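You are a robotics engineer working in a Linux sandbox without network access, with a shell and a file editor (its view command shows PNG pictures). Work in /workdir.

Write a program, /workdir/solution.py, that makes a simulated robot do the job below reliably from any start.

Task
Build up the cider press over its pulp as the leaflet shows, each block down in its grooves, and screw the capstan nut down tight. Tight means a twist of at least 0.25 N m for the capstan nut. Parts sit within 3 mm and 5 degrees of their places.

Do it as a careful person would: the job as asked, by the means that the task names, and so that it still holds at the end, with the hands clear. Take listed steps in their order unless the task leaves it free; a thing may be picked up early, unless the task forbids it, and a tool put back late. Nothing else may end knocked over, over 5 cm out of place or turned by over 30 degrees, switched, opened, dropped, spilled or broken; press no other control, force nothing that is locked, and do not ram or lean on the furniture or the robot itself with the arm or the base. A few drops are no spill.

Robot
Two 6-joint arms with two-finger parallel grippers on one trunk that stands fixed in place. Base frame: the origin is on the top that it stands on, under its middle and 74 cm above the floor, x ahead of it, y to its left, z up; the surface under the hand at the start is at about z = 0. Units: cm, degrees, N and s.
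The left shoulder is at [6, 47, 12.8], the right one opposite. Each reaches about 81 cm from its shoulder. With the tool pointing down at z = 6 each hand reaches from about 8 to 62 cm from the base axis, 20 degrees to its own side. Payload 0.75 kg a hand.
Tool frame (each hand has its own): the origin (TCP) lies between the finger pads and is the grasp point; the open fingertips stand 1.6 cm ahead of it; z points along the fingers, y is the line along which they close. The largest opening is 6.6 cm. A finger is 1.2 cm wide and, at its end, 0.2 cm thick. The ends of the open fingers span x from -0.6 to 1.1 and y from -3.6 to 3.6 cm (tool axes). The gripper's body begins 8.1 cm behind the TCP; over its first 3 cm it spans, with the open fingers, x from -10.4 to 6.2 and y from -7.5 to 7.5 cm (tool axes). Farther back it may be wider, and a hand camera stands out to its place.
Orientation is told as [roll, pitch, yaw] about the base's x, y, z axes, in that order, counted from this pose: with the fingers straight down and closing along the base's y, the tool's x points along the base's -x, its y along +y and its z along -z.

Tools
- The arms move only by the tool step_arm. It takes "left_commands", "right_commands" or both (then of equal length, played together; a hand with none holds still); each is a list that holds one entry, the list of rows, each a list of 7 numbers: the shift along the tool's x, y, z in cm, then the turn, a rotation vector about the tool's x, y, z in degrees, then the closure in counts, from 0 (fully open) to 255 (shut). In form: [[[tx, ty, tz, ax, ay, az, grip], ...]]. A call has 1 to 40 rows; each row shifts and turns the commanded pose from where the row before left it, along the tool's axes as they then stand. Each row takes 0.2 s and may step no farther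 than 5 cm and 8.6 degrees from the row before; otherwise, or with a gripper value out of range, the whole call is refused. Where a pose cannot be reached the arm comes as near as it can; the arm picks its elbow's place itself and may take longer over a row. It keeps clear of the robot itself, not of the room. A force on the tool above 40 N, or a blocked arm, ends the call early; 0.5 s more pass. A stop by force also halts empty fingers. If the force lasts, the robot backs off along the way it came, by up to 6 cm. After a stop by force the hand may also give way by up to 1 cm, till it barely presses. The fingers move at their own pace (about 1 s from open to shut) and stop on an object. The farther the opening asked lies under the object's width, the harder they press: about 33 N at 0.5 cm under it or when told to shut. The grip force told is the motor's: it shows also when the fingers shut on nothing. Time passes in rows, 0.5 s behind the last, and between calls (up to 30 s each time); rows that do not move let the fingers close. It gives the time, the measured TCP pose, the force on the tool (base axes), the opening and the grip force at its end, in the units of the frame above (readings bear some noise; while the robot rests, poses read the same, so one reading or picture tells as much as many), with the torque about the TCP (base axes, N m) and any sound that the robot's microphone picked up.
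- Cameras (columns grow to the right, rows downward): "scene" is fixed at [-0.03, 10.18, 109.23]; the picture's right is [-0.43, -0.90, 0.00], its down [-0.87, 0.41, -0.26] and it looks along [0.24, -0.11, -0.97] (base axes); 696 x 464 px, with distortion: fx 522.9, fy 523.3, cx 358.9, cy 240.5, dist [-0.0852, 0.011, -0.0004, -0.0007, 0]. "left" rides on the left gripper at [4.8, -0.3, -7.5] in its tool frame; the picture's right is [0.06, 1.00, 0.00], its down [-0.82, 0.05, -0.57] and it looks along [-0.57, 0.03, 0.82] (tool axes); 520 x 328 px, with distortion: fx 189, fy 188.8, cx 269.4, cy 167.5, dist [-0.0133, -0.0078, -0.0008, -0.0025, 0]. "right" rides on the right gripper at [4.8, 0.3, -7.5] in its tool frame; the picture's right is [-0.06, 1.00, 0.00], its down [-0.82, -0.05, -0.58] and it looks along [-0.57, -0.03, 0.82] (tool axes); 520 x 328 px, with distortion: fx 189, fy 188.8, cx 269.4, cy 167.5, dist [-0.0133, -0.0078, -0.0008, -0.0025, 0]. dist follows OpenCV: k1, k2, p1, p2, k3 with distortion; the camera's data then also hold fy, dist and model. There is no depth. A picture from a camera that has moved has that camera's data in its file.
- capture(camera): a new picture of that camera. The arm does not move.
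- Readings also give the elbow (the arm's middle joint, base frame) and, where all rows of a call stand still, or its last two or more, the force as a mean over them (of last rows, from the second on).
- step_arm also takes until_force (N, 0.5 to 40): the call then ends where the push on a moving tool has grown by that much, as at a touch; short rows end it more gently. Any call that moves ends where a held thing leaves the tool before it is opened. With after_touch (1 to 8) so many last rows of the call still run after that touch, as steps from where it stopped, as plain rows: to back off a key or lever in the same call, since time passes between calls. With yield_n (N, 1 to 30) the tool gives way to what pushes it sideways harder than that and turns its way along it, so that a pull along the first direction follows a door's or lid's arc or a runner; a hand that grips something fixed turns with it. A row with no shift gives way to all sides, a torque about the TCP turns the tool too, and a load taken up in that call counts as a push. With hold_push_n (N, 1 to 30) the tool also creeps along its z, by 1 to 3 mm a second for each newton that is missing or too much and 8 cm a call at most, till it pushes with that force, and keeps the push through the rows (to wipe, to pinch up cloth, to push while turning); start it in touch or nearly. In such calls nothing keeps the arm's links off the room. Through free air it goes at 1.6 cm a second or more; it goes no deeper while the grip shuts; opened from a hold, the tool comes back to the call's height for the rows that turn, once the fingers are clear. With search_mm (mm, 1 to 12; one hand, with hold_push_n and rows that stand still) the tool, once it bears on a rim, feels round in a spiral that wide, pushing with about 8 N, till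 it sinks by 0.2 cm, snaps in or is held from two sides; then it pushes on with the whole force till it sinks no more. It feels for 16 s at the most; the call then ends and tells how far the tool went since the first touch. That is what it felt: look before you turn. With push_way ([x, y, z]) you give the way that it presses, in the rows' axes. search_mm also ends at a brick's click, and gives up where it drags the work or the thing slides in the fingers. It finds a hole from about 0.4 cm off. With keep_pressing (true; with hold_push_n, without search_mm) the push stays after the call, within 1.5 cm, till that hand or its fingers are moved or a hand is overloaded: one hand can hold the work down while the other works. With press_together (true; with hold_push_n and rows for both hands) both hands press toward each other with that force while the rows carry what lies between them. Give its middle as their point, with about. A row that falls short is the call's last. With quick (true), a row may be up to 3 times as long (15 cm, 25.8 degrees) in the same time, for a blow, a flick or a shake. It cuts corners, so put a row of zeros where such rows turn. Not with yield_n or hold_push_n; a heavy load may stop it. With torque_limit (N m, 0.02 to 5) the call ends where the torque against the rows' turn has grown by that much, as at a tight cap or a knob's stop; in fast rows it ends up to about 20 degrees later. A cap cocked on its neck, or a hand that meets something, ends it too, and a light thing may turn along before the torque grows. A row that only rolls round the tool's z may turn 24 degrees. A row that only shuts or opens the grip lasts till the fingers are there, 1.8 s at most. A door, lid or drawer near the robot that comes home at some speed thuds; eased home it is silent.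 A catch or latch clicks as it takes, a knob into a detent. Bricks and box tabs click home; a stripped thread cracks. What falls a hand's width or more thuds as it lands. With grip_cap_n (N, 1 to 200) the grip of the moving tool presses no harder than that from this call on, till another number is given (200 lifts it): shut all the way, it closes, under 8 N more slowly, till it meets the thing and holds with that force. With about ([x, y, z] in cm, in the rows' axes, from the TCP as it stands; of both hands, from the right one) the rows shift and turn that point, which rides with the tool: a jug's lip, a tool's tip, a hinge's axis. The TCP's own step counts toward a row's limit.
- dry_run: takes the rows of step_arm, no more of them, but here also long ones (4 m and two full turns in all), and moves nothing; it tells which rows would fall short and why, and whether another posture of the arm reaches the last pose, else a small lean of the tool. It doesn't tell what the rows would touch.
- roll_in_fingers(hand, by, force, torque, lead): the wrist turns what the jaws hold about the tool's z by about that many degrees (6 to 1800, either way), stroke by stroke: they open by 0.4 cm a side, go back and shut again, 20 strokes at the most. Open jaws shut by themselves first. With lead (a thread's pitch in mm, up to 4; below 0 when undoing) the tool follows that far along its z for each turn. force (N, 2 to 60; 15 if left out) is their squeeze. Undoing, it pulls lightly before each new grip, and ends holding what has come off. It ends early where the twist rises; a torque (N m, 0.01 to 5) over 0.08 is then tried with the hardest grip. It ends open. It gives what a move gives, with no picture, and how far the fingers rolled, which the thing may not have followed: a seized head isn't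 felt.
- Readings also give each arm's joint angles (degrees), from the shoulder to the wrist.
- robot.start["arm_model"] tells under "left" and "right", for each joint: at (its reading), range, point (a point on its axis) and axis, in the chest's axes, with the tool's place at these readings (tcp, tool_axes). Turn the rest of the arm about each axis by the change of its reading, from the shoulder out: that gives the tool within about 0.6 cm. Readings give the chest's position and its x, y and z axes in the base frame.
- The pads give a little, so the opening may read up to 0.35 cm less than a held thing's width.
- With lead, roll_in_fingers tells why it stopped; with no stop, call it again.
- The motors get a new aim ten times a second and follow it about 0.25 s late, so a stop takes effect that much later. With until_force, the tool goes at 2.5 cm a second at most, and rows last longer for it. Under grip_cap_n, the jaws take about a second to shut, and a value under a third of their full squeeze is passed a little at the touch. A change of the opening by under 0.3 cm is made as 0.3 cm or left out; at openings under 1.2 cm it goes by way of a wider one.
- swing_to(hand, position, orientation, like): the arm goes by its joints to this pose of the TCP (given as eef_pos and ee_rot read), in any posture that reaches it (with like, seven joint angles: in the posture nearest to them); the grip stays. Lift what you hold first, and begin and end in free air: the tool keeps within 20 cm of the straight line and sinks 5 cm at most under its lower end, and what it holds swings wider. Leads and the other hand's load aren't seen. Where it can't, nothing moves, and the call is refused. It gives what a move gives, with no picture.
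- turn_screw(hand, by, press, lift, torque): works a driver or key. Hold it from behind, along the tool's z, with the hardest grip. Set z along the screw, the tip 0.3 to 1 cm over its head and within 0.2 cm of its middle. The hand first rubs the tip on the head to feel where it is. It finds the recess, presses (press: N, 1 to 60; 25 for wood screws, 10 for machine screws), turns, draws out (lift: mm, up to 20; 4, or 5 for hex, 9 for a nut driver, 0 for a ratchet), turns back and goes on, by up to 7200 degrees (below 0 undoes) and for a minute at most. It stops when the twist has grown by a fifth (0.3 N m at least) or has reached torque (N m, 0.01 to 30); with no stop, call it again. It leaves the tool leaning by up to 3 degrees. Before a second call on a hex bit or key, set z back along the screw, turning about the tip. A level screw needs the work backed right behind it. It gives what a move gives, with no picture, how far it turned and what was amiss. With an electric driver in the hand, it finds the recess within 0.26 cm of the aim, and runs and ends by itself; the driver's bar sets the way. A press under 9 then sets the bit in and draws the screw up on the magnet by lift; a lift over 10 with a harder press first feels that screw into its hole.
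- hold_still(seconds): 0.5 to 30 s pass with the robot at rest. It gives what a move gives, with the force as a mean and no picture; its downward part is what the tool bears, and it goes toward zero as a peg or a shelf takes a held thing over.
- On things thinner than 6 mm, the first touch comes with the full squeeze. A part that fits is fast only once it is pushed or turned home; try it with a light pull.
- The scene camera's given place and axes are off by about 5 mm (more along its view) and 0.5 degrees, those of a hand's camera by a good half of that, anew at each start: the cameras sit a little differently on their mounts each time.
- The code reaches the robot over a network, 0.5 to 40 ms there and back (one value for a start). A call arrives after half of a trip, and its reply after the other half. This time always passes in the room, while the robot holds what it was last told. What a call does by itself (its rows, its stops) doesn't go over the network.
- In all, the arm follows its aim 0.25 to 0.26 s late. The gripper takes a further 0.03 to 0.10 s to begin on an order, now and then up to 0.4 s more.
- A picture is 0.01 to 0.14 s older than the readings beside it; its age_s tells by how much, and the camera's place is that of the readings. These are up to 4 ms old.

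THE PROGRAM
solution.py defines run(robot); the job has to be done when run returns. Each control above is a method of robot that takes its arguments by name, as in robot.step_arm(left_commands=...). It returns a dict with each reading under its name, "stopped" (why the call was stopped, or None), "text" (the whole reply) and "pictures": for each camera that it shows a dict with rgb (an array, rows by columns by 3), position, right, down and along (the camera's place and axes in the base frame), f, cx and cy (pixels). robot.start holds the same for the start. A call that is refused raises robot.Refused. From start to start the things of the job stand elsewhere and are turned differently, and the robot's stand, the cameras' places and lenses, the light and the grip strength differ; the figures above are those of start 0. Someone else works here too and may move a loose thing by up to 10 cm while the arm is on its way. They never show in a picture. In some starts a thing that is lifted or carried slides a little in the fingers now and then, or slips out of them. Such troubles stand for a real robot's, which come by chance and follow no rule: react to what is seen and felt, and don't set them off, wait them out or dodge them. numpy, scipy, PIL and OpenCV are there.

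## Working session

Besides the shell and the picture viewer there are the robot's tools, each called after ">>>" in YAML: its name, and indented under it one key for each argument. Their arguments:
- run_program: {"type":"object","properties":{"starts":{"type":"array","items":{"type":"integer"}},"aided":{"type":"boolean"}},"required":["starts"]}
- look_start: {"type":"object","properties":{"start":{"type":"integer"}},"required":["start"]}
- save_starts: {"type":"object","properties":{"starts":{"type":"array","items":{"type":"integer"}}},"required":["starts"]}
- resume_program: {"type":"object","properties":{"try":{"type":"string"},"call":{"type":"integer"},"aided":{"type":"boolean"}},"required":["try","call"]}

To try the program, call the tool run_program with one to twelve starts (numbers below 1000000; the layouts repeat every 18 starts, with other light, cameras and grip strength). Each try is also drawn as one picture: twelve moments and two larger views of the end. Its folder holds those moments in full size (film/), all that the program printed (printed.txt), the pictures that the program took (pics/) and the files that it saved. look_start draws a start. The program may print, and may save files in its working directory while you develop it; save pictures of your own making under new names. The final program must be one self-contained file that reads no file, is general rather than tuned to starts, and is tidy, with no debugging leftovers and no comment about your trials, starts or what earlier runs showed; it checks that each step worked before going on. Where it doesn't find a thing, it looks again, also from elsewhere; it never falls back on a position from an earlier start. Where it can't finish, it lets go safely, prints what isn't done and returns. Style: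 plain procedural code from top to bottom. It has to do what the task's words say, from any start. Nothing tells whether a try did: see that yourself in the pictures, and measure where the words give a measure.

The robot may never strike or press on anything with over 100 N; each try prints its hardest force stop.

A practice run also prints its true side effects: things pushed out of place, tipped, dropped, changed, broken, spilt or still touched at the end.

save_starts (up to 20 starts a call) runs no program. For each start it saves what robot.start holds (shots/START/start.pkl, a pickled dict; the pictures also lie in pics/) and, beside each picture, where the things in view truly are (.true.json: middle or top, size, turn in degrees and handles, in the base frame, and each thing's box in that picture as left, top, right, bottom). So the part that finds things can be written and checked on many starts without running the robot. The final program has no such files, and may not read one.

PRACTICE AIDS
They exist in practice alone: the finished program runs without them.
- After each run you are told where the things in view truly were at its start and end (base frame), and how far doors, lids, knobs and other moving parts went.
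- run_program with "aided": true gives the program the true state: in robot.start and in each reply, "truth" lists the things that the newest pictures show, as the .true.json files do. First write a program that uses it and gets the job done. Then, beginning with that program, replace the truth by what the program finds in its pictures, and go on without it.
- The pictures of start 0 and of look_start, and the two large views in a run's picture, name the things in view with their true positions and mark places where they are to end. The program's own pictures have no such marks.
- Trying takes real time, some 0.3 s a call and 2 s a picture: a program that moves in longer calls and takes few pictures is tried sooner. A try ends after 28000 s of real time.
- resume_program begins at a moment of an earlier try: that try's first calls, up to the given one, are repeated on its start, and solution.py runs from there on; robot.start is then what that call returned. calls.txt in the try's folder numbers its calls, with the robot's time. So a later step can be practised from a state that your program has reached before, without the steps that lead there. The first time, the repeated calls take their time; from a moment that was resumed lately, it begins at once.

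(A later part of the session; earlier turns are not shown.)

>>> run_program:
  starts: [0,4,13]
  aided: true

```text
start 0: the program ran to its end; ended at 495 s after 275 calls; force stops 0; side effects: none; picture: runs/012_start0/film.png
truly, at the start (base frame, cm): half plate middle [23.6, 19.9, 2.9], turned -9.0 degrees; half plate middle [40.9, 21.9, 2.9], turned 91.0 degrees; long block middle [22.0, -29.1, 2.4], turned -52.0 degrees; long block middle [48.1, -30.9, 2.4], turned 178.0 degrees; dark block middle [15.9, -15.8, 1.3], turned -87.0 degrees; dark block middle [47.3, -15.8, 2.4], turned -57.0 degrees; thrust bar middle [31.0, 35.0, 2.7], turned 0.0 degrees; brass collar middle [38.0, -30.5, 2.4], turned -90.0 degrees; capstan nut middle [27.2, -38.9, 2.3], turned 70.0 degrees; basket press middle [32.8, 0.5, 11.9], turned -90.0 degrees; cider press board middle [34.0, 0.5, 1.3], turned -90.0 degrees; cider press leaflet middle [62.9, 3.4, 13.3], turned -88.0 degrees
truly, at the end (base frame, cm): half plate middle [37.7, 0.6, 15.5], turned -90.0 degrees; half plate middle [30.4, 0.5, 15.5], turned 90.0 degrees; long block middle [34.1, 3.8, 16.3], turned -179.0 degrees; long block middle [34.3, -2.8, 16.3], turned -179.0 degrees; dark block middle [37.6, 0.5, 18.3], turned 92.0 degrees; dark block middle [31.0, 0.4, 18.3], turned -89.0 degrees; thrust bar middle [34.1, 0.4, 19.7], turned -179.0 degrees; brass collar middle [34.0, 0.6, 20.6], turned 82.0 degrees; capstan nut middle [27.2, -38.9, 2.3], turned 70.0 degrees; basket press middle [32.8, 0.5, 11.9], turned -90.0 degrees; cider press board middle [34.0, 0.5, 1.3], turned -90.0 degrees; cider press leaflet middle [62.9, 3.4, 13.3], turned -88.0 degrees
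    half plate 1 0 beside 0.02 over 0.21
15 t74 half plate 1 [ 0.04 -0.02 -1.16] -0.1 0.2 true ([0.05, 0.0, -1.05], -90.0, 0)
the half plate is not where it was
    half plate 1 0 beside 0.10 over 0.28
54 t132 half plate -1 [ 0.08 -0.12 -1.17] -179.8 0.3 true ([0.05, -0.1, -1.05], 90.0, 0)
    long block 1 0 beside 0.12 over 0.04
78 t186 long block 1 [0.03 3.38 0.15] -179.6 0.3 true ([0.0, 3.4, 0.2], -179.0, 0)
    long block 1 0 beside 0.16 over 0.06
107 t233 long block -1 [ 0.23 -3.2   0.16] -179.5 0.4 true ([0.2, -3.2, 0.2], -180.0, 0)
    dark block 1 0 beside 0.12 over 0.07
133 t277 dark block 1 [3.51 0.26 2.2 ] 91.8 0.2 true ([3.5, 0.3, 2.2], 92.0, 0)
    dark block 1 0 beside 0.16 over 0.06
159 t322 dark block -1 [-3.08  0.11  2.18] -88.2 0.3 true ([-3.1, 0.1, 2.2], -88.0, 0)
    thrust bar 1 0 beside 0.15 over 0.70
    thrust bar 1 1 beside 0.09 over -0.11
    thrust bar 3 0 beside 0.07 over 0.60
    thrust bar 3 1 beside 0.13 over 0.61
    thrust bar 3 2 beside 0.07 over 0.14
191 t390 thrust bar 1 [ 0.11 -0.07  4.28] -179.0 1.3 true ([0.1, -0.1, 4.3], -179.0, 0)
the fingers shut to 0.0 cm on the collar
    collar 1 0 beside 0.18 over 0.55
    collar 1 1 beside 0.10 over 0.14
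    collar 3 0 beside 0.13 over 0.07
245 t491 collar 1 [-0.08 -0.01  5.45] 90.2 4.0 true ([0.0, 0.1, 5.5], 82.0, 0)

start 4: the program ran to its end; ended at 367 s after 221 calls; force stops 0; side effects: juicing upper1 is still touched; picture: runs/012_start4/film.png
truly, at the start (base frame, cm): half plate middle [18.9, 22.5, 2.9], turned 8.0 degrees; half plate middle [39.2, 22.0, 2.9], turned -90.0 degrees; long block middle [25.2, -20.9, 2.4], turned 148.0 degrees; long block middle [43.0, -28.0, 2.4], turned -84.0 degrees; dark block middle [25.3, -27.2, 2.4], turned -6.0 degrees; dark block middle [43.4, -13.4, 2.4], turned -24.0 degrees; thrust bar middle [31.0, 35.0, 2.7], turned 0.0 degrees; brass collar middle [38.0, -30.5, 2.4], turned -90.0 degrees; capstan nut middle [26.4, -36.9, 2.3], turned -156.0 degrees; basket press middle [32.8, 0.5, 11.9], turned -90.0 degrees; cider press board middle [34.0, 0.5, 1.3], turned -90.0 degrees; cider press leaflet middle [63.2, -2.0, 13.3], turned -97.0 degrees
truly, at the end (base frame, cm): half plate middle [37.8, 0.4, 15.5], turned -90.0 degrees; half plate middle [30.5, 0.3, 15.5], turned 90.0 degrees; long block middle [34.5, 3.7, 16.3], turned 180.0 degrees; long block middle [34.8, -2.9, 16.3], turned 0.0 degrees; dark block middle [38.0, 0.6, 18.3], turned -88.0 degrees; dark block middle [30.7, 0.5, 19.4], turned -88.0 degrees; thrust bar middle [31.0, 35.0, 2.7], turned 0.0 degrees; brass collar middle [38.0, -30.5, 2.4], turned -90.0 degrees; capstan nut middle [26.4, -36.9, 2.3], turned -156.0 degrees; basket press middle [32.8, 0.5, 11.9], turned -90.0 degrees; cider press board middle [34.0, 0.5, 1.3], turned -90.0 degrees; cider press leaflet middle [63.2, -2.0, 13.3], turned -97.0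 degrees
    half plate 1 0 beside 0.10 over 0.25
15 t67 half plate 1 [ 0.15 -0.09 -1.16] -0.4 0.5 true ([0.15, -0.1, -1.05], -90.0, 0)
    half plate 1 0 beside 0.16 over 0.36
    half plate 1 1 beside 0.16 over 0.16
42 t123 half plate -1 [ 0.09 -0.24 -1.16] -179.8 0.3 true ([0.05, -0.3, -1.05], 90.0, 0)
    long block 1 0 beside 0.04 over 0.11
73 t173 long block 1 [-0.    3.16  0.15] -179.6 0.2 true ([0.0, 3.1, 0.2], -180.0, 0)
    long block 1 0 beside 0.05 over -0.03
97 t214 long block -1 [ 0.12 -3.46  0.13] 0.7 0.5 true ([0.1, -3.4, 0.2], 1.0, 0)
    dark block 1 0 beside 0.02 over 0.12
125 t254 dark block 1 [3.84 0.14 2.18] -88.2 0.6 true ([3.9, 0.1, 2.2], -88.0, 0)
the dark block is not where it was
    dark block 1 0 beside 0.08 over 0.55
    dark block 1 1 beside 0.12 over 0.55
    dark block 1 2 beside 0.12 over 0.54
    dark block 1 3 beside 0.10 over 0.53
    dark block 1 4 beside 0.14 over 0.54
    dark block 1 5 beside 0.19 over 0.54
    dark block 1 6 beside 0.23 over 0.54
    dark block 1 7 beside 0.18 over 0.55
    dark block 1 8 beside 0.16 over 0.55
Traceback (most recent call last):
  File "solution.py", line 1031, in run
    S=insert(job,arm,side,goal); let_go(job,arm); survey(job,[arm,other(job,arm)],thing)
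  File "solution.py", line 965, in insert
    raise Trouble(f'the {kind} does not go in')
<run_path>.Trouble: the dark block does not go in

start 13: the program ran to its end; ended at 54 s after 35 calls; force stops 2, the hardest at 42 N; side effects: juicing plate0 is still touched; picture: runs/012_start13/film.png
truly, at the start (base frame, cm): half plate middle [20.5, 23.9, 2.9], turned -164.0 degrees; half plate middle [39.7, 20.5, 2.9], turned -135.0 degrees; long block middle [26.8, -13.6, 2.4], turned 0.0 degrees; long block middle [43.8, -28.7, 2.4], turned -105.0 degrees; dark block middle [26.5, -22.0, 2.4], turned 0.0 degrees; dark block middle [40.0, -15.5, 2.4], turned 0.0 degrees; thrust bar middle [31.0, 35.0, 2.7], turned 0.0 degrees; brass collar middle [38.0, -30.5, 2.4], turned -90.0 degrees; capstan nut middle [19.6, -29.7, 2.3], turned -7.0 degrees; basket press middle [32.8, 0.5, 11.9], turned -90.0 degrees; cider press board middle [34.0, 0.5, 1.3], turned -90.0 degrees; cider press leaflet middle [64.2, -2.5, 13.3], turned -88.0 degrees
truly, at the end (base frame, cm): half plate middle [19.8, 24.1, 2.9], turned -164.0 degrees; half plate middle [39.7, 20.5, 2.9], turned -135.0 degrees; long block middle [26.8, -13.6, 2.4], turned 0.0 degrees; long block middle [43.8, -28.7, 2.4], turned -105.0 degrees; dark block middle [26.5, -22.0, 2.4], turned 0.0 degrees; dark block middle [40.0, -15.5, 2.4], turned 0.0 degrees; thrust bar middle [31.0, 35.0, 2.7], turned 0.0 degrees; brass collar middle [38.0, -30.5, 2.4], turned -90.0 degrees; capstan nut middle [19.6, -29.7, 2.3], turned -7.0 degrees; basket press middle [32.8, 0.5, 11.9], turned -90.0 degrees; cider press board middle [34.0, 0.5, 1.3], turned -90.0 degrees; cider press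 leaflet middle [64.2, -2.5, 13.3], turned -88.0 degrees; yellow t-shirt middle [42.8, 60.9, 3.3], its own corners (two of the hem, then the upper outer ends) [[41.3, 56.5, 0.1], [40.9, 62.0, 0.1], [40.9, 70.8, 0.1], [48.0, 56.4, 0.1]], the middle of its top edge [43.0, 63.9, 5.7], 19% lying open
the fingers shut to 2.87 cm on the half plate
the left arm was stopped: stopped in row 2 (left hand): the force on the tool passed its limit at 40 N (the readings are from after the stop); the commanded pose is now the measured one
Traceback (most recent call last):
  File "solution.py", line 1031, in run
    S=insert(job,arm,side,goal); let_go(job,arm); survey(job,[arm,other(job,arm)],thing)
  File "solution.py", line 945, in insert
    kind = thing['kind']
           ~~~~~^^^^^^^^
TypeError: 'NoneType' object is not subscriptable
```

```bash
cd /workdir; ls dev runs; wc -l dev/*.py
```

```text
dev:
act.py
build.py
data.py
dims.py
geo.py
harness.py
kin.py
mini.py
parts.py
plan.py
poses0.pkl
refit.py
rl.py
t1.py
t10.py
t11.py
t12.py
t13.py
t14.py
t15.py
t16.py
t17.py
t18.py
t19.py
t2.py
t20.py
t21.py
t3.py
t4.py
t5.py
t6.py
t7.py
t8.py
t9.py
view.py
x1.py
x2.py
x3.py

runs:
002_start8
003_start0
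004_start0
005_start21
005_start23
005_start24
005_start26
005_start27
005_start28
006_start21
006_start23
006_start24
006_start26
006_start27
006_start28
007_start19
007_start22
007_start31
008_start0
008_start16
009_start0
009_start1
009_start4
010_start0
010_start4
011_start0
012_start0
012_start13
012_start4
  364 dev/act.py
    7 dev/build.py
   19 dev/data.py
   34 dev/dims.py
  316 dev/geo.py
   35 dev/harness.py
   57 dev/kin.py
   27 dev/mini.py
   49 dev/parts.py
  188 dev/plan.py
   39 dev/refit.py
   34 dev/rl.py
   28 dev/t1.py
   12 dev/t10.py
    8 dev/t11.py
   10 dev/t12.py
   30 dev/t13.py
    9 dev/t14.py
    3 dev/t15.py
    6 dev/t16.py
   12 dev/t17.py
    8 dev/t18.py
    7 dev/t19.py
   27 dev/t2.py
    4 dev/t20.py
   25 dev/t21.py
   24 dev/t3.py
   32 dev/t4.py
    8 dev/t5.py
   19 dev/t6.py
   19 dev/t7.py
   13 dev/t8.py
   29 dev/t9.py
   12 dev/view.py
   19 dev/x1.py
   25 dev/x2.py
   20 dev/x3.py
 1578 total
```

```bash
cd /workdir/dev; cat geo.py
```

```text
import cv2
import numpy as np
from scipy.spatial import ConvexHull
from scipy.spatial.transform import Rotation

# ---------------------------------------------------------------- poses (4 x 4, cm and degrees)

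UP = np.array([0.0, 0.0, 1.0])


def unit(v):
    return v / (np.linalg.norm(v, axis=-1, keepdims=True) + 1e-12)


def pose(at=(0, 0, 0), turn=(0, 0, 0)):
    """The pose at a point, turned by a rotation vector in degrees."""
    T = np.eye(4)
    T[:3, :3] = cv2.Rodrigues(np.radians(np.asarray(turn, float)))[0]
    T[:3, 3] = at
    return T


def shift(x=0.0, y=0.0, z=0.0):
    return pose((x, y, z))


def spin(x=0.0, y=0.0, z=0.0):
    return pose(turn=(x, y, z))


def inv(T):
    out = np.eye(4)
    out[:3, :3] = T[:3, :3].T
    out[:3, 3] = -T[:3, :3].T @ T[:3, 3]
    return out


def apply(T, points):
    return np.asarray(points) @ T[:3, :3].T + T[:3, 3]


def six(T):
    """A pose as its shift and its rotation vector."""
    return np.r_[T[:3, 3], Rotation.from_matrix(T[:3, :3]).as_rotvec(degrees=True)]


def gap(A, B):
    """Distance and angle between two poses."""
    d = six(inv(A) @ B)
    return np.linalg.norm(d[:3]), np.linalg.norm(d[3:])


def angle(a, b):
    return np.degrees(np.arccos(np.clip(unit(np.asarray(a, float)) @ unit(np.asarray(b, float)), -1, 1)))


def wrap(a, period=360.0):
    return (a + period / 2) % period - period / 2


def heading(v):
    return np.degrees(np.arctan2(v[1], v[0]))


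# ---------------------------------------------------------------- shapes, as unions of convex solids


def box(x0, x1, y0, y1, z0, z1):
    return np.array([[x, y, z] for x in (x0, x1) for y in (y0, y1) for z in (z0, z1)], float)


def prism(outline, z0, z1):
    return np.array([[x, y, z] for x, y in outline for z in (z0, z1)], float)


def arc(radius, start=0.0, end=360.0, step=15.0):
    a = np.radians(np.linspace(start, end, int(np.ceil(abs(end - start) / step)) + 1))
    return radius * np.c_[np.cos(a), np.sin(a)]


def disc(radius, z0, z1, x=0.0, step=15.0):
    return prism(arc(radius, step=step)[:-1] + (x, 0), z0, z1)


def depth_in(shape, points):
    """How far points lie outside a shape; below 0 inside."""
    d = points @ shape['planes'][:, :3].T + shape['planes'][:, 3]
    return np.maximum.reduceat(d, shape['first'], axis=1).min(axis=1)


def make_shape(solids, bore=None, spacing=0.2, unseen=0):
    """Planes and edge samples of a union of convex solids.

    bore is (radius, heights of its rims) of a hole along z; the last `unseen` solids give no edges.
    """
    planes, first, samples = [], [], []
    for k, corners in enumerate(solids):
        hull = ConvexHull(corners)
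        first.append(len(planes))
        planes += list(np.unique(hull.equations.round(6) + 0.0, axis=0))
        if k >= len(solids) - unseen:
            continue
        for i, near in enumerate(hull.neighbors):
            for corner, j in enumerate(near):
                n1, n2 = hull.equations[i, :3], hull.equations[j, :3]
                if j > i and n1 @ n2 < 0.99999:
                    a, b = corners[np.delete(hull.simplices[i], corner)]
                    count = max(1, round(np.linalg.norm(b - a) / spacing))
                    samples += [np.r_[a + (b - a) * (s + 0.5) / count, unit(b - a), n1, n2] for s in range(count)]
    corners = np.vstack(solids)
    shape = {'planes': np.array(planes), 'first': np.array(first), 'solids': solids, 'corners': corners,
             'low': corners.min(axis=0), 'high': corners.max(axis=0)}
    samples = np.array(samples).reshape(-1, 12)
    across = np.cross(samples[:, 3:6], samples[:, 6:9])
    filled = sum(depth_in(shape, samples[:, :3] + 0.06 * (np.cos(a) * samples[:, 6:9] + np.sin(a) * across)) < 0
                 for a in np.radians(np.arange(22.5, 360, 45)))
    smooth = np.sum(samples[:, 6:9] * samples[:, 9:12], axis=1) > 0.9
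    samples = samples[np.where(smooth, filled < 6, (filled != 4) & (filled < 8))]
    if bore:
        samples = samples[np.hypot(samples[:, 0], samples[:, 1]) > bore[0]]
        ring = np.array([[x, y, z, -y / bore[0], x / bore[0], 0, 0, 0, 1, 1, 0, 0]
                         for x, y in arc(bore[0], step=12)[:-1] for z in bore[1]])
        samples = np.vstack([samples, ring[depth_in(shape, ring[:, :3]) < 0.01]])
    shape.update(points=samples[:, :3], along=samples[:, 3:6], face1=samples[:, 6:9], face2=samples[:, 9:12])
    shape['smooth'] = np.sum(shape['face1'] * shape['face2'], axis=1) > 0.9
    return shape


def hidden_by(shape, eye, points, margin=-0.02):
    """Which points the shape, grown by the margin, hides from the eye (all in the shape's frame)."""
    planes = shape['planes']
    at_eye = planes[:, :3] @ eye + planes[:, 3] - margin
    rate = (points - eye) @ planes[:, :3].T
    rate[np.abs(rate) < 1e-9] = 1e-9
    t = -at_eye / rate
    enter = np.maximum.reduceat(np.where(rate < 0, t, 0.0), shape['first'], axis=1)
    leave = np.minimum.reduceat(np.where(rate > 0, t, 1.0), shape['first'], axis=1)
    return (np.maximum(enter, 0) < np.minimum(leave, 1)).any(axis=1)


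# ---------------------------------------------------------------- pictures

PAD = 60                    # pixels round the edge maps


def make_view(picture):
    """A picture with its lens and the camera's pose as it is read."""
    T = np.eye(4)
    T[:3, :3] = Rotation.from_matrix(np.c_[picture['right'], picture['down'], picture['along']]).as_matrix()
    T[:3, 3] = picture['position']
    rgb = np.asarray(picture['rgb'], np.float32)
    tone = cv2.GaussianBlur(np.sqrt(rgb + 12.0) * 16.0, (0, 0), 0.6)
    return {'rgb': rgb, 'tone': tone, 'read': T, 'dist': np.asarray(picture.get('dist', np.zeros(5)), float),
            'f': np.array([picture['f'], picture.get('fy', picture['f'])]),
            'c': np.array([picture['cx'], picture['cy']])}


def project(view, points):
    """Pixels of points in the camera's frame."""
    z = np.maximum(points[..., 2], 0.5)
    x, y = np.clip(points[..., 0] / z, -2, 2), np.clip(points[..., 1] / z, -2, 2)
    k1, k2, p1, p2, k3 = view['dist']
    r2 = x * x + y * y
    bend = 1 + r2 * (k1 + r2 * (k2 + r2 * k3))
    u = x * bend + 2 * p1 * x * y + p2 * (r2 + 2 * x * x)
    v = y * bend + p1 * (r2 + 2 * y * y) + 2 * p2 * x * y
    return np.stack([u, v], axis=-1) * view['f'] + view['c']


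def in_picture(view, pixels, border=2):
    h, w = view['rgb'].shape[:2]
    return (pixels >= border).all(axis=-1) & (pixels[..., 0] < w - 1 - border) & (pixels[..., 1] < h - 1 - border)


def read_at(image, pixels):
    flat = pixels.reshape(-1, pixels.shape[-2], 2).astype(np.float32)
    values = cv2.remap(image, flat, None, cv2.INTER_LINEAR, borderMode=cv2.BORDER_REPLICATE)
    return values.reshape(pixels.shape[:-1] + image.shape[2:])


def seen_edges(view, shape, T, screens=()):
    """The edge samples of a shape at T (camera's frame) that show: points, pixels and normals in the picture.

    screens lists (shape, pose, margin) of what may stand in front.
    """
    eye = inv(T)[:3, 3]
    sight = eye - shape['points']
    front1, front2 = np.sum(shape['face1'] * sight, axis=1) > 0, np.sum(shape['face2'] * sight, axis=1) > 0
    keep = np.where(shape['smooth'], front1 != front2, front1 | front2)
    points, along = shape['points'][keep], shape['along'][keep]
    placed = apply(T, points)
    keep = in_picture(view, project(view, placed)) & (placed[:, 2] > 1)
    points, along = points[keep], along[keep]
    keep = ~hidden_by(shape, eye, points)
    for other, S, margin in screens:
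        keep &= ~hidden_by(other, inv(S)[:3, 3], apply(inv(S) @ T, points), margin)
    points, along = points[keep], along[keep]
    pixels = project(view, apply(T, points))
    tangent = unit(project(view, apply(T, points + 0.02 * along)) - pixels)
    return points, pixels, np.c_[-tangent[:, 1], tangent[:, 0]]


def edge_profiles(view, pixels, normals, span):
    """The strength of the picture's edges along each normal, every half pixel."""
    steps = np.arange(-span - 1, span + 1.01, 0.5)
    line = pixels[:, None] + steps[None, :, None] * normals[:, None]
    side = np.c_[normals[:, 1], -normals[:, 0]][:, None]
    tone = sum(read_at(view['tone'], line + s * side) for s in (-1.5, 0, 1.5)) / 3
    step = tone[:, 2:] - tone[:, :-2]
    grey = step.mean(axis=2, keepdims=True)
    return steps[1:-1], np.sqrt(grey[..., 0] ** 2 + 4 * np.mean((step - grey) ** 2, axis=2))


def edge_peaks(view, pixels, normals, span, count=4):
    """The places of the strongest edges along each normal and how far to trust them."""
    steps, strength = edge_profiles(view, pixels, normals, span)
    left, mid, right = strength[:, :-2], strength[:, 1:-1], strength[:, 2:]
    peak = np.where((mid > left) & (mid >= right), mid, 0)
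    place = steps[1:-1] + 0.25 * np.clip((left - right) / np.minimum(left - 2 * mid + right, -1e-6), -1, 1)
    order = np.argsort(-peak, axis=1)[:, :count]
    peak = np.take_along_axis(peak, order, axis=1)
    return np.take_along_axis(place, order, axis=1), peak ** 2 / (peak ** 2 + 36)


def fit(view, shape, T, slack, screens=(), spans=(8, 5, 3, 2), prior=None):
    """Moves a shape (pose T in the camera's frame) onto the picture's edges.

    slack tells how far it may lie from the prior, along and about its own axes. Gives the pose, the share
    of its edges that was found, their number and the information matrix.
    """
    prior = T if prior is None else prior
    stiff = np.diag(1 / np.asarray(slack, float) ** 2) if np.ndim(slack) == 1 else slack
    found, info = np.zeros(1), np.zeros((6, 6))
    for span in spans:
        points, pixels, normals = seen_edges(view, shape, T, screens)
        if len(points) < 12:
            return T, 0.0, 0, np.zeros((6, 6))
        places, trust = edge_peaks(view, pixels, normals, span)
        for width in span * np.array([0.6, 0.45, 0.35, 0.3]):
            placed = apply(T, points)
            off = places - np.sum((project(view, placed) - pixels) * normals, axis=1)[:, None]
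            weight = trust * np.exp(-0.5 * (off / width) ** 2)
            found = weight.max(axis=1)
            error = np.sum(weight * off, axis=1) / (weight.sum(axis=1) + 1e-9)
            pull = normals * view['f'] / placed[:, 2:]
            pull = np.c_[pull, -np.sum(pull * placed[:, :2], axis=1) / placed[:, 2]] @ T[:3, :3]
            J = np.c_[pull, np.radians(np.cross(points, pull))]
            weighted = J.T * found / (8 * width ** 2)
            info = weighted @ J
            move = np.linalg.solve(info + stiff, weighted @ error - stiff @ six(inv(prior) @ T))
            T = T @ pose(move[:3], move[3:])
    return T, float(found.mean()), len(found), info


def edge_maps(view):
    """For eight directions of the normal, how much each pixel looks like an edge."""
    if 'maps' not in view:
        dx, dy = (cv2.Sobel(view['tone'], cv2.CV_32F, *order, scale=1 / 8) for order in ((1, 0), (0, 1)))
        strength = []
        for a in np.radians(np.arange(0, 180, 22.5)):
            step = dx * np.float32(np.cos(a)) + dy * np.float32(np.sin(a))
            grey = step.mean(axis=2)
            strength.append(np.sqrt(grey ** 2 + 4 * np.mean((step - grey[..., None]) ** 2, axis=2)))
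        clean = [np.maximum(strength[k] - 1.5 * strength[k - 4], 0) ** 2 for k in range(8)]
        view['maps'] = np.array([cv2.copyMakeBorder(cv2.GaussianBlur(m / (m + 16), (0, 0), 1.0), *[PAD] * 4,
                                                    cv2.BORDER_CONSTANT, value=0.1) for m in clean])
    return view['maps']


def slide(view, pixels, normals, reach):
    """How well edge samples match the picture, for every shift of up to so many pixels."""
    maps, pick = edge_maps(view), slice(None, None, len(pixels) // 250 + 1)
    bins = np.round(np.arctan2(normals[pick, 1], normals[pick, 0]) * 8 / np.pi).astype(int) % 8
    corners, size = np.round(pixels[pick]).astype(int) + PAD - reach, 2 * reach + 1
    return sum(maps[k, y:y + size, x:x + size] for k, (x, y) in zip(bins, corners)) / len(bins)


def locate(view, shape, T, slack, screens=(), twists=((0, 0, 0),), reach=None):
    """Like fit, but first slides the shape over the picture, in each of some twists (degrees, its own axes)."""
    depth = np.linalg.norm(apply(T, (shape['low'] + shape['high']) / 2))
    scale = view['f'][0] / max(depth, 8)
    reach = int(min(PAD, scale * (reach or 2.5 * max(slack[:3]))))
    starts = []
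    for twist in twists:
        guess = T @ spin(*twist)
        points, pixels, normals = seen_edges(view, shape, guess, screens)
        if len(points) >= 12:
            score = slide(view, pixels, normals, reach)
            tops = np.argwhere(score == cv2.dilate(score, np.ones((7, 7))))
            away = np.median(apply(guess, points)[:, 2]) / view['f'][0]
            starts += [(score[y, x], shift((x - reach) * away, (y - reach) * away) @ guess) for y, x in tops]
    starts = [T] + [start for _, start in sorted(starts, key=lambda start: -start[0])[:3]]
    fits = [fit(view, shape, start, slack, screens, prior=T) for start in starts]
    return max(fits, key=lambda found: found[1] - 0.002 * np.sum((six(inv(T) @ found[0]) / slack) ** 2))


def carried_over(T):
    """Turns a small move of a frame into the move that it gives the pose T in it, in T's own axes."""
    A = np.kron(np.eye(2), T[:3, :3].T)
    A[:3, 3:] = T[:3, :3].T @ np.radians(np.cross(np.eye(3), T[:3, 3])).T
    return A


def reconcile(poses, slacks, sightings):
    """The poses of cameras and things that agree best with all sightings (camera, thing, pose, information)."""
    best = list(poses)
    for _ in range(3):
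        H = np.diag(1 / np.concatenate(slacks) ** 2)
        pull = H @ np.concatenate([six(inv(now) @ T) for now, T in zip(best, poses)])
        for camera, thing, T, info in sightings:
            now = inv(best[camera]) @ best[thing]
            J = np.zeros((6, len(pull)))
            J[:, 6 * thing:6 * thing + 6], J[:, 6 * camera:6 * camera + 6] = np.eye(6), -carried_over(now)
            H, pull = H + J.T @ info @ J, pull + J.T @ info @ six(inv(now) @ T)
        best = [T @ pose(move[:3], move[3:]) for T, move in zip(best, np.linalg.solve(H, pull).reshape(-1, 6))]
    return best
```

```bash
cd /workdir/dev; cat kin.py parts.py plan.py
```

```text
from geo import *

# ---------------------------------------------------------------- the arms' kinematics

HANDS = ('left', 'right')
TOOL_DOWN = np.diag([-1.0, 1.0, -1.0, 1.0])


def read_tool(reply, hand):
    T = np.eye(4)
    T[:3, :3] = Rotation.from_euler('xyz', reply[hand + '_ee_rot'], degrees=True).as_matrix()
    T = T @ TOOL_DOWN
    T[:3, 3] = reply[hand + '_eef_pos']
    return T


def read_links(start, hand):
    """The shoulder's place and the lengths of upper arm, forearm and hand."""
    model = start['arm_model'][hand]
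    shoulder, elbow, wrist = (np.array(model['point'][i]) for i in (1, 3, 5))
    chest = np.array(start['chest position']) + shoulder @ np.array(start['chest axes'])
    return {'shoulder': chest, 'upper': np.linalg.norm(elbow - shoulder), 'fore': np.linalg.norm(wrist - elbow),
            'hand': np.linalg.norm(model['tcp'] - wrist)}


def forearm_frame(arm, q):
    """At the wrist, with z along the forearm and y along the elbow's axis."""
    turned = pose(arm['shoulder'], (0, 0, q[0]))
    return turned @ spin(y=q[1]) @ shift(z=arm['upper']) @ spin(y=q[2]) @ shift(z=arm['fore'])


def tool_at(arm, q):
    return forearm_frame(arm, q) @ spin(z=q[3]) @ spin(y=q[4]) @ spin(z=q[5]) @ shift(z=arm['hand'])


def joints_for(arm, T):
    """Waist, shoulder, elbow, forearm roll, wrist bend and tool roll for a tool pose, the elbow up."""
    d = T[:3, 3] - arm['hand'] * T[:3, 2] - arm['shoulder']
    a, b, span = arm['upper'], arm['fore'], np.linalg.norm(d)
    bend = np.arccos(np.clip((span ** 2 - a * a - b * b) / (2 * a * b), -1, 1))
    rise = np.arctan2(np.hypot(d[0], d[1]), d[2]) - np.arctan2(b * np.sin(bend), a + b * np.cos(bend))
    q = np.r_[heading(d), np.degrees([rise, bend]), 0, 0, 0]
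    R = forearm_frame(arm, q)[:3, :3].T @ T[:3, :3]
    q[3:] = np.degrees([np.arctan2(R[1, 2], R[0, 2]), np.arccos(np.clip(R[2, 2], -1, 1)), np.arctan2(R[2, 1], -R[2, 0])])
    return q


def rows_between(poses, grip):
    steps = [six(inv(A) @ B) for A, B in zip(poses, poses[1:])]
    return [[*map(float, step), int(grip)] for step in steps]


def straight(A, B, pace=3.0, turn=7.0):
    """Poses from A (left out) to B along a straight line."""
    d = six(inv(A) @ B)
    count = int(max(1, np.ceil(np.linalg.norm(d[:3]) / pace), np.ceil(np.linalg.norm(d[3:]) / turn)))
    return [A @ pose(d[:3] * k / count, d[3:] * k / count) for k in range(1, count + 1)]
from geo import *

# ---------------------------------------------------------------- the parts of the kit (cm)

BOARD_TOP = 1.1
RIM = 13.7                  # the staves' tops over the board; the press's frame lies there, on the spindle
PULP, SPINDLE_TOP, SPINDLE = -1.2, 7.9, 0.68
PLATE_FLOOR, PLATE_TOP, KNOB_X, KNOB_TOP = 1.3, 1.8, 5.6, 3.5
GROOVE = 3.3                # from the spindle to the middle of a block
NOTCH_FLOOR = 2.0


def plate_strip(x0, y0, y1, radius=7.05):
    """The outline of a half plate beyond x0, between y0 and y1."""
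    y0, y1 = np.clip([y0, y1], -np.sqrt(radius ** 2 - x0 ** 2), np.sqrt(radius ** 2 - x0 ** 2))
    return np.vstack([arc(radius, *np.degrees(np.arcsin([y0 / radius, y1 / radius])), 4), [[x0, y0], [x0, y1]]])


def notched_block(half, teeth):
    return [box(-half, half, -1, 1, 0, NOTCH_FLOOR)] + [box(a, b, -1, 1, NOTCH_FLOOR, 2.6) for a, b in teeth]


SHAPES = {
    'half plate': make_shape([prism(plate_strip(0.25, -8, 8), 0, PLATE_FLOOR), disc(0.7, PLATE_TOP, KNOB_TOP, KNOB_X)]
                             + [prism(plate_strip(*strip), PLATE_FLOOR, PLATE_TOP)
                                for strip in ((0.25, -8, -4.4), (0.95, -2.2, 2.2), (0.25, 4.4, 8))],
                             bore=(0.92, [PLATE_FLOOR]), spacing=0.25),
    'long block': make_shape(notched_block(5.2, [(-5.2, -4.4), (-2.2, 2.2), (4.4, 5.2)])),
    'dark block': make_shape(notched_block(4.8, [(-4.8, -1.5), (1.5, 4.8)])),
    'thrust bar': make_shape([box(-4.6, 4.6, -1.4, 1.4, 0, 1.2)], bore=(0.77, [0, 1.2])),
    'collar': make_shape([disc(1.6, 0, 0.6, step=7.5)], bore=(0.72, [0, 0.6])),
    'nut': make_shape([disc(1.55, 0, 2.4), box(-2.9, 2.9, -0.47, 0.47, 0.65, 2.39),
                       box(-0.47, 0.47, -2.9, 2.9, 0.65, 2.39)], bore=(0.75, [0, 2.4]), spacing=0.15),
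    'press': make_shape([apply(spin(z=15 * k), box(7.28, 8.02, -0.84, 0.84, -8, 0)) for k in range(24)]
                        + [np.vstack([disc(SPINDLE, PULP, SPINDLE_TOP - 0.3), disc(0.45, PULP, SPINDLE_TOP)]),
                           box(-0.15, 0.15, 5.87, 7.28, PULP, 0), box(-0.15, 0.15, -7.28, -5.87, PULP, 0),
                           disc(8.22, -2.42, -1.2, step=6), disc(9.8, -11, -9.9, step=6), disc(7.33, -8, PULP, step=7.5)],
                        spacing=0.3, unseen=1),
    'board': make_shape([box(-15, 15, -40, 40, -BOARD_TOP, 0)], spacing=0.7),
}
PRESS_HULL = make_shape([disc(8.3, -11, 0), disc(10, -RIM, -9.8), box(-12.5, -9, -1.5, 1.5, -RIM, -9.8),
                         disc(SPINDLE, 0, SPINDLE_TOP, step=30)], unseen=4)
LEAFLET = make_shape([np.vstack([box(0, 19.3, -21, 21, 0, 0.1), box(18, 19.3, -21, 21, 26.4, 26.5)])], unseen=1)
LEVEL = {'half plate': -1.08}
LEVEL['long block'] = LEVEL['half plate'] + PLATE_FLOOR
LEVEL['dark block'] = LEVEL['long block'] + NOTCH_FLOOR
LEVEL['thrust bar'] = LEVEL['dark block'] + NOTCH_FLOOR
LEVEL['collar'] = LEVEL['thrust bar'] + 1.2
LEVEL['nut'] = LEVEL['collar'] + 0.6
from kin import *
from parts import *

# ---------------------------------------------------------------- room for the arm

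PINCH = shift(0.35, 0, 1.0)     # the middle of the pads, in the tool's frame
FINGER = np.vstack([box(-0.2, 0.95, 0, 0.3, 1.55, 1.6), box(-2.9, 2.9, 0.4, 2.9, -7, -5)])
PALM = [box(-2.4, 2.4, -7.6, 7.6, -10.5, -6.7), box(2.4, 6.3, -2.5, 2.5, -11, -6.8),
        box(-12.7, -2.4, -2.5, 2.5, -13.7, -8.2), box(-3.5, 3.5, -3.5, 3.5, -23, -10.5)]
JOINT_LOW = np.array([-170, -85, 20, -115, 14, -170])
JOINT_HIGH = np.array([170, 76, 158, 115, 122, 170])


def skin(solids, spacing):
    """Points all over the surface of convex solids."""
    points = []
    for corners in solids:
        points += list(corners)
        for a, b, c in corners[ConvexHull(corners).simplices]:
            n = int(np.ceil(np.linalg.norm([b - a, c - a, c - b], axis=1).max() / spacing))
            points += [a + (b - a) * i / n + (c - a) * j / n for i in range(n + 1) for j in range(n + 1 - i)]
    points = np.array(points)
    return points[np.unique(np.round(points / spacing), axis=0, return_index=True)[1]]


FINGER_SKIN = np.vstack([FINGER, skin([FINGER], 0.7)])
PALM_SKIN = np.vstack(PALM + [skin(PALM, 1.5)])


def finger_pair(points, opening):
    return [(points + (0, opening / 2, 0)) * (1, side, 1) for side in (1, -1)]


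def gripper_shape(opening, palm=True):
    solids = finger_pair(FINGER, opening) + PALM * palm
    return make_shape(solids, unseen=len(solids))


def gripper_skin(opening):
    """Points on the gripper, and the room that each should have beyond the fingertips' room."""
    points = np.vstack(finger_pair(FINGER_SKIN, opening) + [PALM_SKIN])
    return points, np.clip(0.1 * (1.6 - points[:, 2]), 0, 0.9)


def room(points, spare, obstacles, most=2.5):
    """How far the points, each with room to spare, stay from the table and the obstacles (shape, pose)."""
    least = min(most, (points[:, 2] - spare).min())
    for shape, T in obstacles:
        local = (points - T[:3, 3]) @ T[:3, :3]
        near = np.maximum(shape['low'] - local, local - shape['high']).max(axis=1) - spare < least
        if near.any():
            least = min(least, (depth_in(shape, local[near]) - spare[near]).min())
    return least


def to_true(arm, T):
    """Where the tool truly is when it reads T; the drift turns it about the TCP and shifts it."""
    return shift(*T[:3, 3]) @ arm['drift'] @ shift(*-T[:3, 3]) @ T


def to_read(arm, X):
    at = X[:3, 3] - arm['drift'][:3, 3]
    return shift(*at) @ inv(arm['drift']) @ shift(*-at) @ X


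def joints(arm, X):
    return joints_for(arm, to_read(arm, X))


def leeway(q):
    """Degrees to the nearest end of a joint's range."""
    return np.minimum(q - JOINT_LOW, JOINT_HIGH - q).min()


def arm_room(arm, q, body, obstacles):
    """The room of the forearm and of the points that ride with the tool."""
    forearm = apply(forearm_frame(arm, q), np.outer(np.linspace(-30, 0, 9), UP))
    points = np.vstack([apply(to_true(arm, tool_at(arm, q)), body[0]), forearm])
    return room(points, np.r_[body[1], np.full(9, 4.5)], obstacles)


def joint_line(arm, corners, pace=3.0, turn=7.0):
    """Joint angles along straight lines through the corners (the first left out), a row apart."""
    path = []
    for a, b in zip(corners, corners[1:]):
        marks = [tool_at(arm, a + (b - a) * s) for s in np.linspace(0, 1, 5)]
        most = max(max(np.array(gap(A, B)) / (pace, turn)) for A, B in zip(marks, marks[1:]))
        count = max(1, int(np.ceil(4 * most)))
        path += [a + (b - a) * k / count for k in range(1, count + 1)]
    return path


def find_way(arm, start, goal, body, obstacles, rng):
    """The corners of a short way through free air between two postures, or None."""
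    ends = [(tool_at(arm, q), min(arm_room(arm, q, body, obstacles), 1.0) - 0.15) for q in (start, goal)]
    ways = [[start, goal]]
    for _ in range(400):
        bulges = rng.normal([0, -14, 0, 0, 0, 0], [14, 10, 14, 10, 14, 14], (2, 6)) * rng.uniform(0.3, 1.3)
        bulges[1] = bulges[rng.integers(2)]
        vias = [start + (goal - start) * s + bulge for s, bulge in zip(np.sort(rng.uniform(0, 1, 2)), bulges)]
        if min(map(leeway, vias)) > 0:
            ways.append([start, *vias, goal])
    ways.sort(key=lambda way: np.linalg.norm(np.diff(way, axis=0) * [1, 1, 0.8, 0.3, 0.5, 0.2], axis=1).sum())
    for way in ways:
        for q in rng.permutation(joint_line(arm, way, 1.5, 7.0)):
            T = tool_at(arm, q)
            wanted = min(2.0, *(least + 0.15 * gap(T, end)[0] for end, least in ends))
            if arm_room(arm, q, body, obstacles) < wanted:
                break
        else:
            return way
    return None


# ---------------------------------------------------------------- grasps


def grasp_sites(kind):
    """Frames on a part between two faces that the pads can take: (frame with y across them, width, cost)."""
    if kind == 'half plate':
        return [(pose((KNOB_X, 0, 2.85), (0, 0, a)), 1.4, 0.0) for a in range(0, 360, 15)]
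    if kind == 'collar':
        return [(pose((0, 0, 0.4), (0, 0, a)), 3.2, 0.0) for a in range(0, 360, 20)]
    if kind == 'nut':
        return [(pose((0, 0, 1.9), (0, 0, a)), 3.1, 0.0) for a in range(45, 360, 90)]
    if kind == 'thrust bar':
        sites = [(shift(x, 0, 0.6), 2.8) for x in (-0.8, 0, 0.8)]
    else:
        sites = [(shift(x, 0, z), 2.0) for x in (-3.3, -2.2, -1.1, 0, 1.1, 2.2, 3.3) for z in (1.4, 1.8)]
        full_height = (-1, 0, 1) if kind == 'long block' else (-3.1, 3.1)
        sites += [(pose((x, 0, 1.3), (90, 0, 0)), 2.6) for x in full_height]
    return [(F @ spin(z=a), width, 0.04 * F[0, 3] ** 2 + 0.5 * (F[2, 3] - 1.4) * (width == 2.0))
            for F, width in sites for a in (0, 180)]


def grasps(kind, T):
    """The ways to take a part that lies at T, each with the tool's pose in the part's frame."""
    for F, width, cost in grasp_sites(kind):
        for lean in np.arange(-180, 180, 7.5):
            G = F @ spin(y=lean) @ TOOL_DOWN @ inv(PINCH)
            if (T @ G)[2, 2] < -0.6 and abs((T @ G)[2, 1]) < 0.55:
                yield {'site': F, 'tool': G, 'width': width, 'cost': cost + 3 * (1 + (T @ G)[2, 2])}


def backed_off(X, by):
    """A tool pose drawn back, half along the fingers and half upward."""
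    return shift(*by * unit(UP - X[:3, 2])) @ X


def poses_cost(arm, poses, opening, obstacles):
    """How tight some tool poses are for the joints and for the gripper; infinite where one is out of the question."""
    postures = [joints(arm, X) for X in poses]
    loose = min(map(leeway, postures))
    if loose < 0 or np.abs(np.diff(postures, axis=0)).max(initial=0) > 70:
        return np.inf
    body, least = gripper_skin(opening), 1.2
    for q in postures:
        least = min(least, arm_room(arm, q, body, obstacles))
        if least < 0.12:
            return np.inf
    return 0.5 / least + 3 * max(0, 1 - loose / 18) ** 2


def best_move(arms, kind, T, goals, obstacles):
    """The best hand, grasp and goal to bring a part from T to one of the goals, or None.

    A goal lists poses of the part, from the one over its place down to its place.
    """
    best, least = None, np.inf
    for grasp in sorted(grasps(kind, T), key=lambda grasp: grasp['cost']):
        X = T @ grasp['tool']
        for arm in arms:
            cost = grasp['cost'] + 0.8 + 0.15 * max(0, -T[1, 3] * np.sign(arm['shoulder'][1]))
            if cost < least:
                cost += poses_cost(arm, [backed_off(X, 7), backed_off(X, 2.5), X], wide(grasp), obstacles) - 0.4
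            for goal in goals:
                if cost < least:
                    poses = [P @ grasp['tool'] for P in goal]
                    poses.append(backed_off(poses[-1], 3))
                    total = cost - 0.4 + poses_cost(arm, poses, grasp['width'] + 1.3, obstacles)
                    if total < least:
                        best, least = (arm, grasp, goal), total
    return best and (*best, least)


def wide(grasp):
    """The opening with which the fingers go round a part."""
    return min(6.6, grasp['width'] + 2.6)
```

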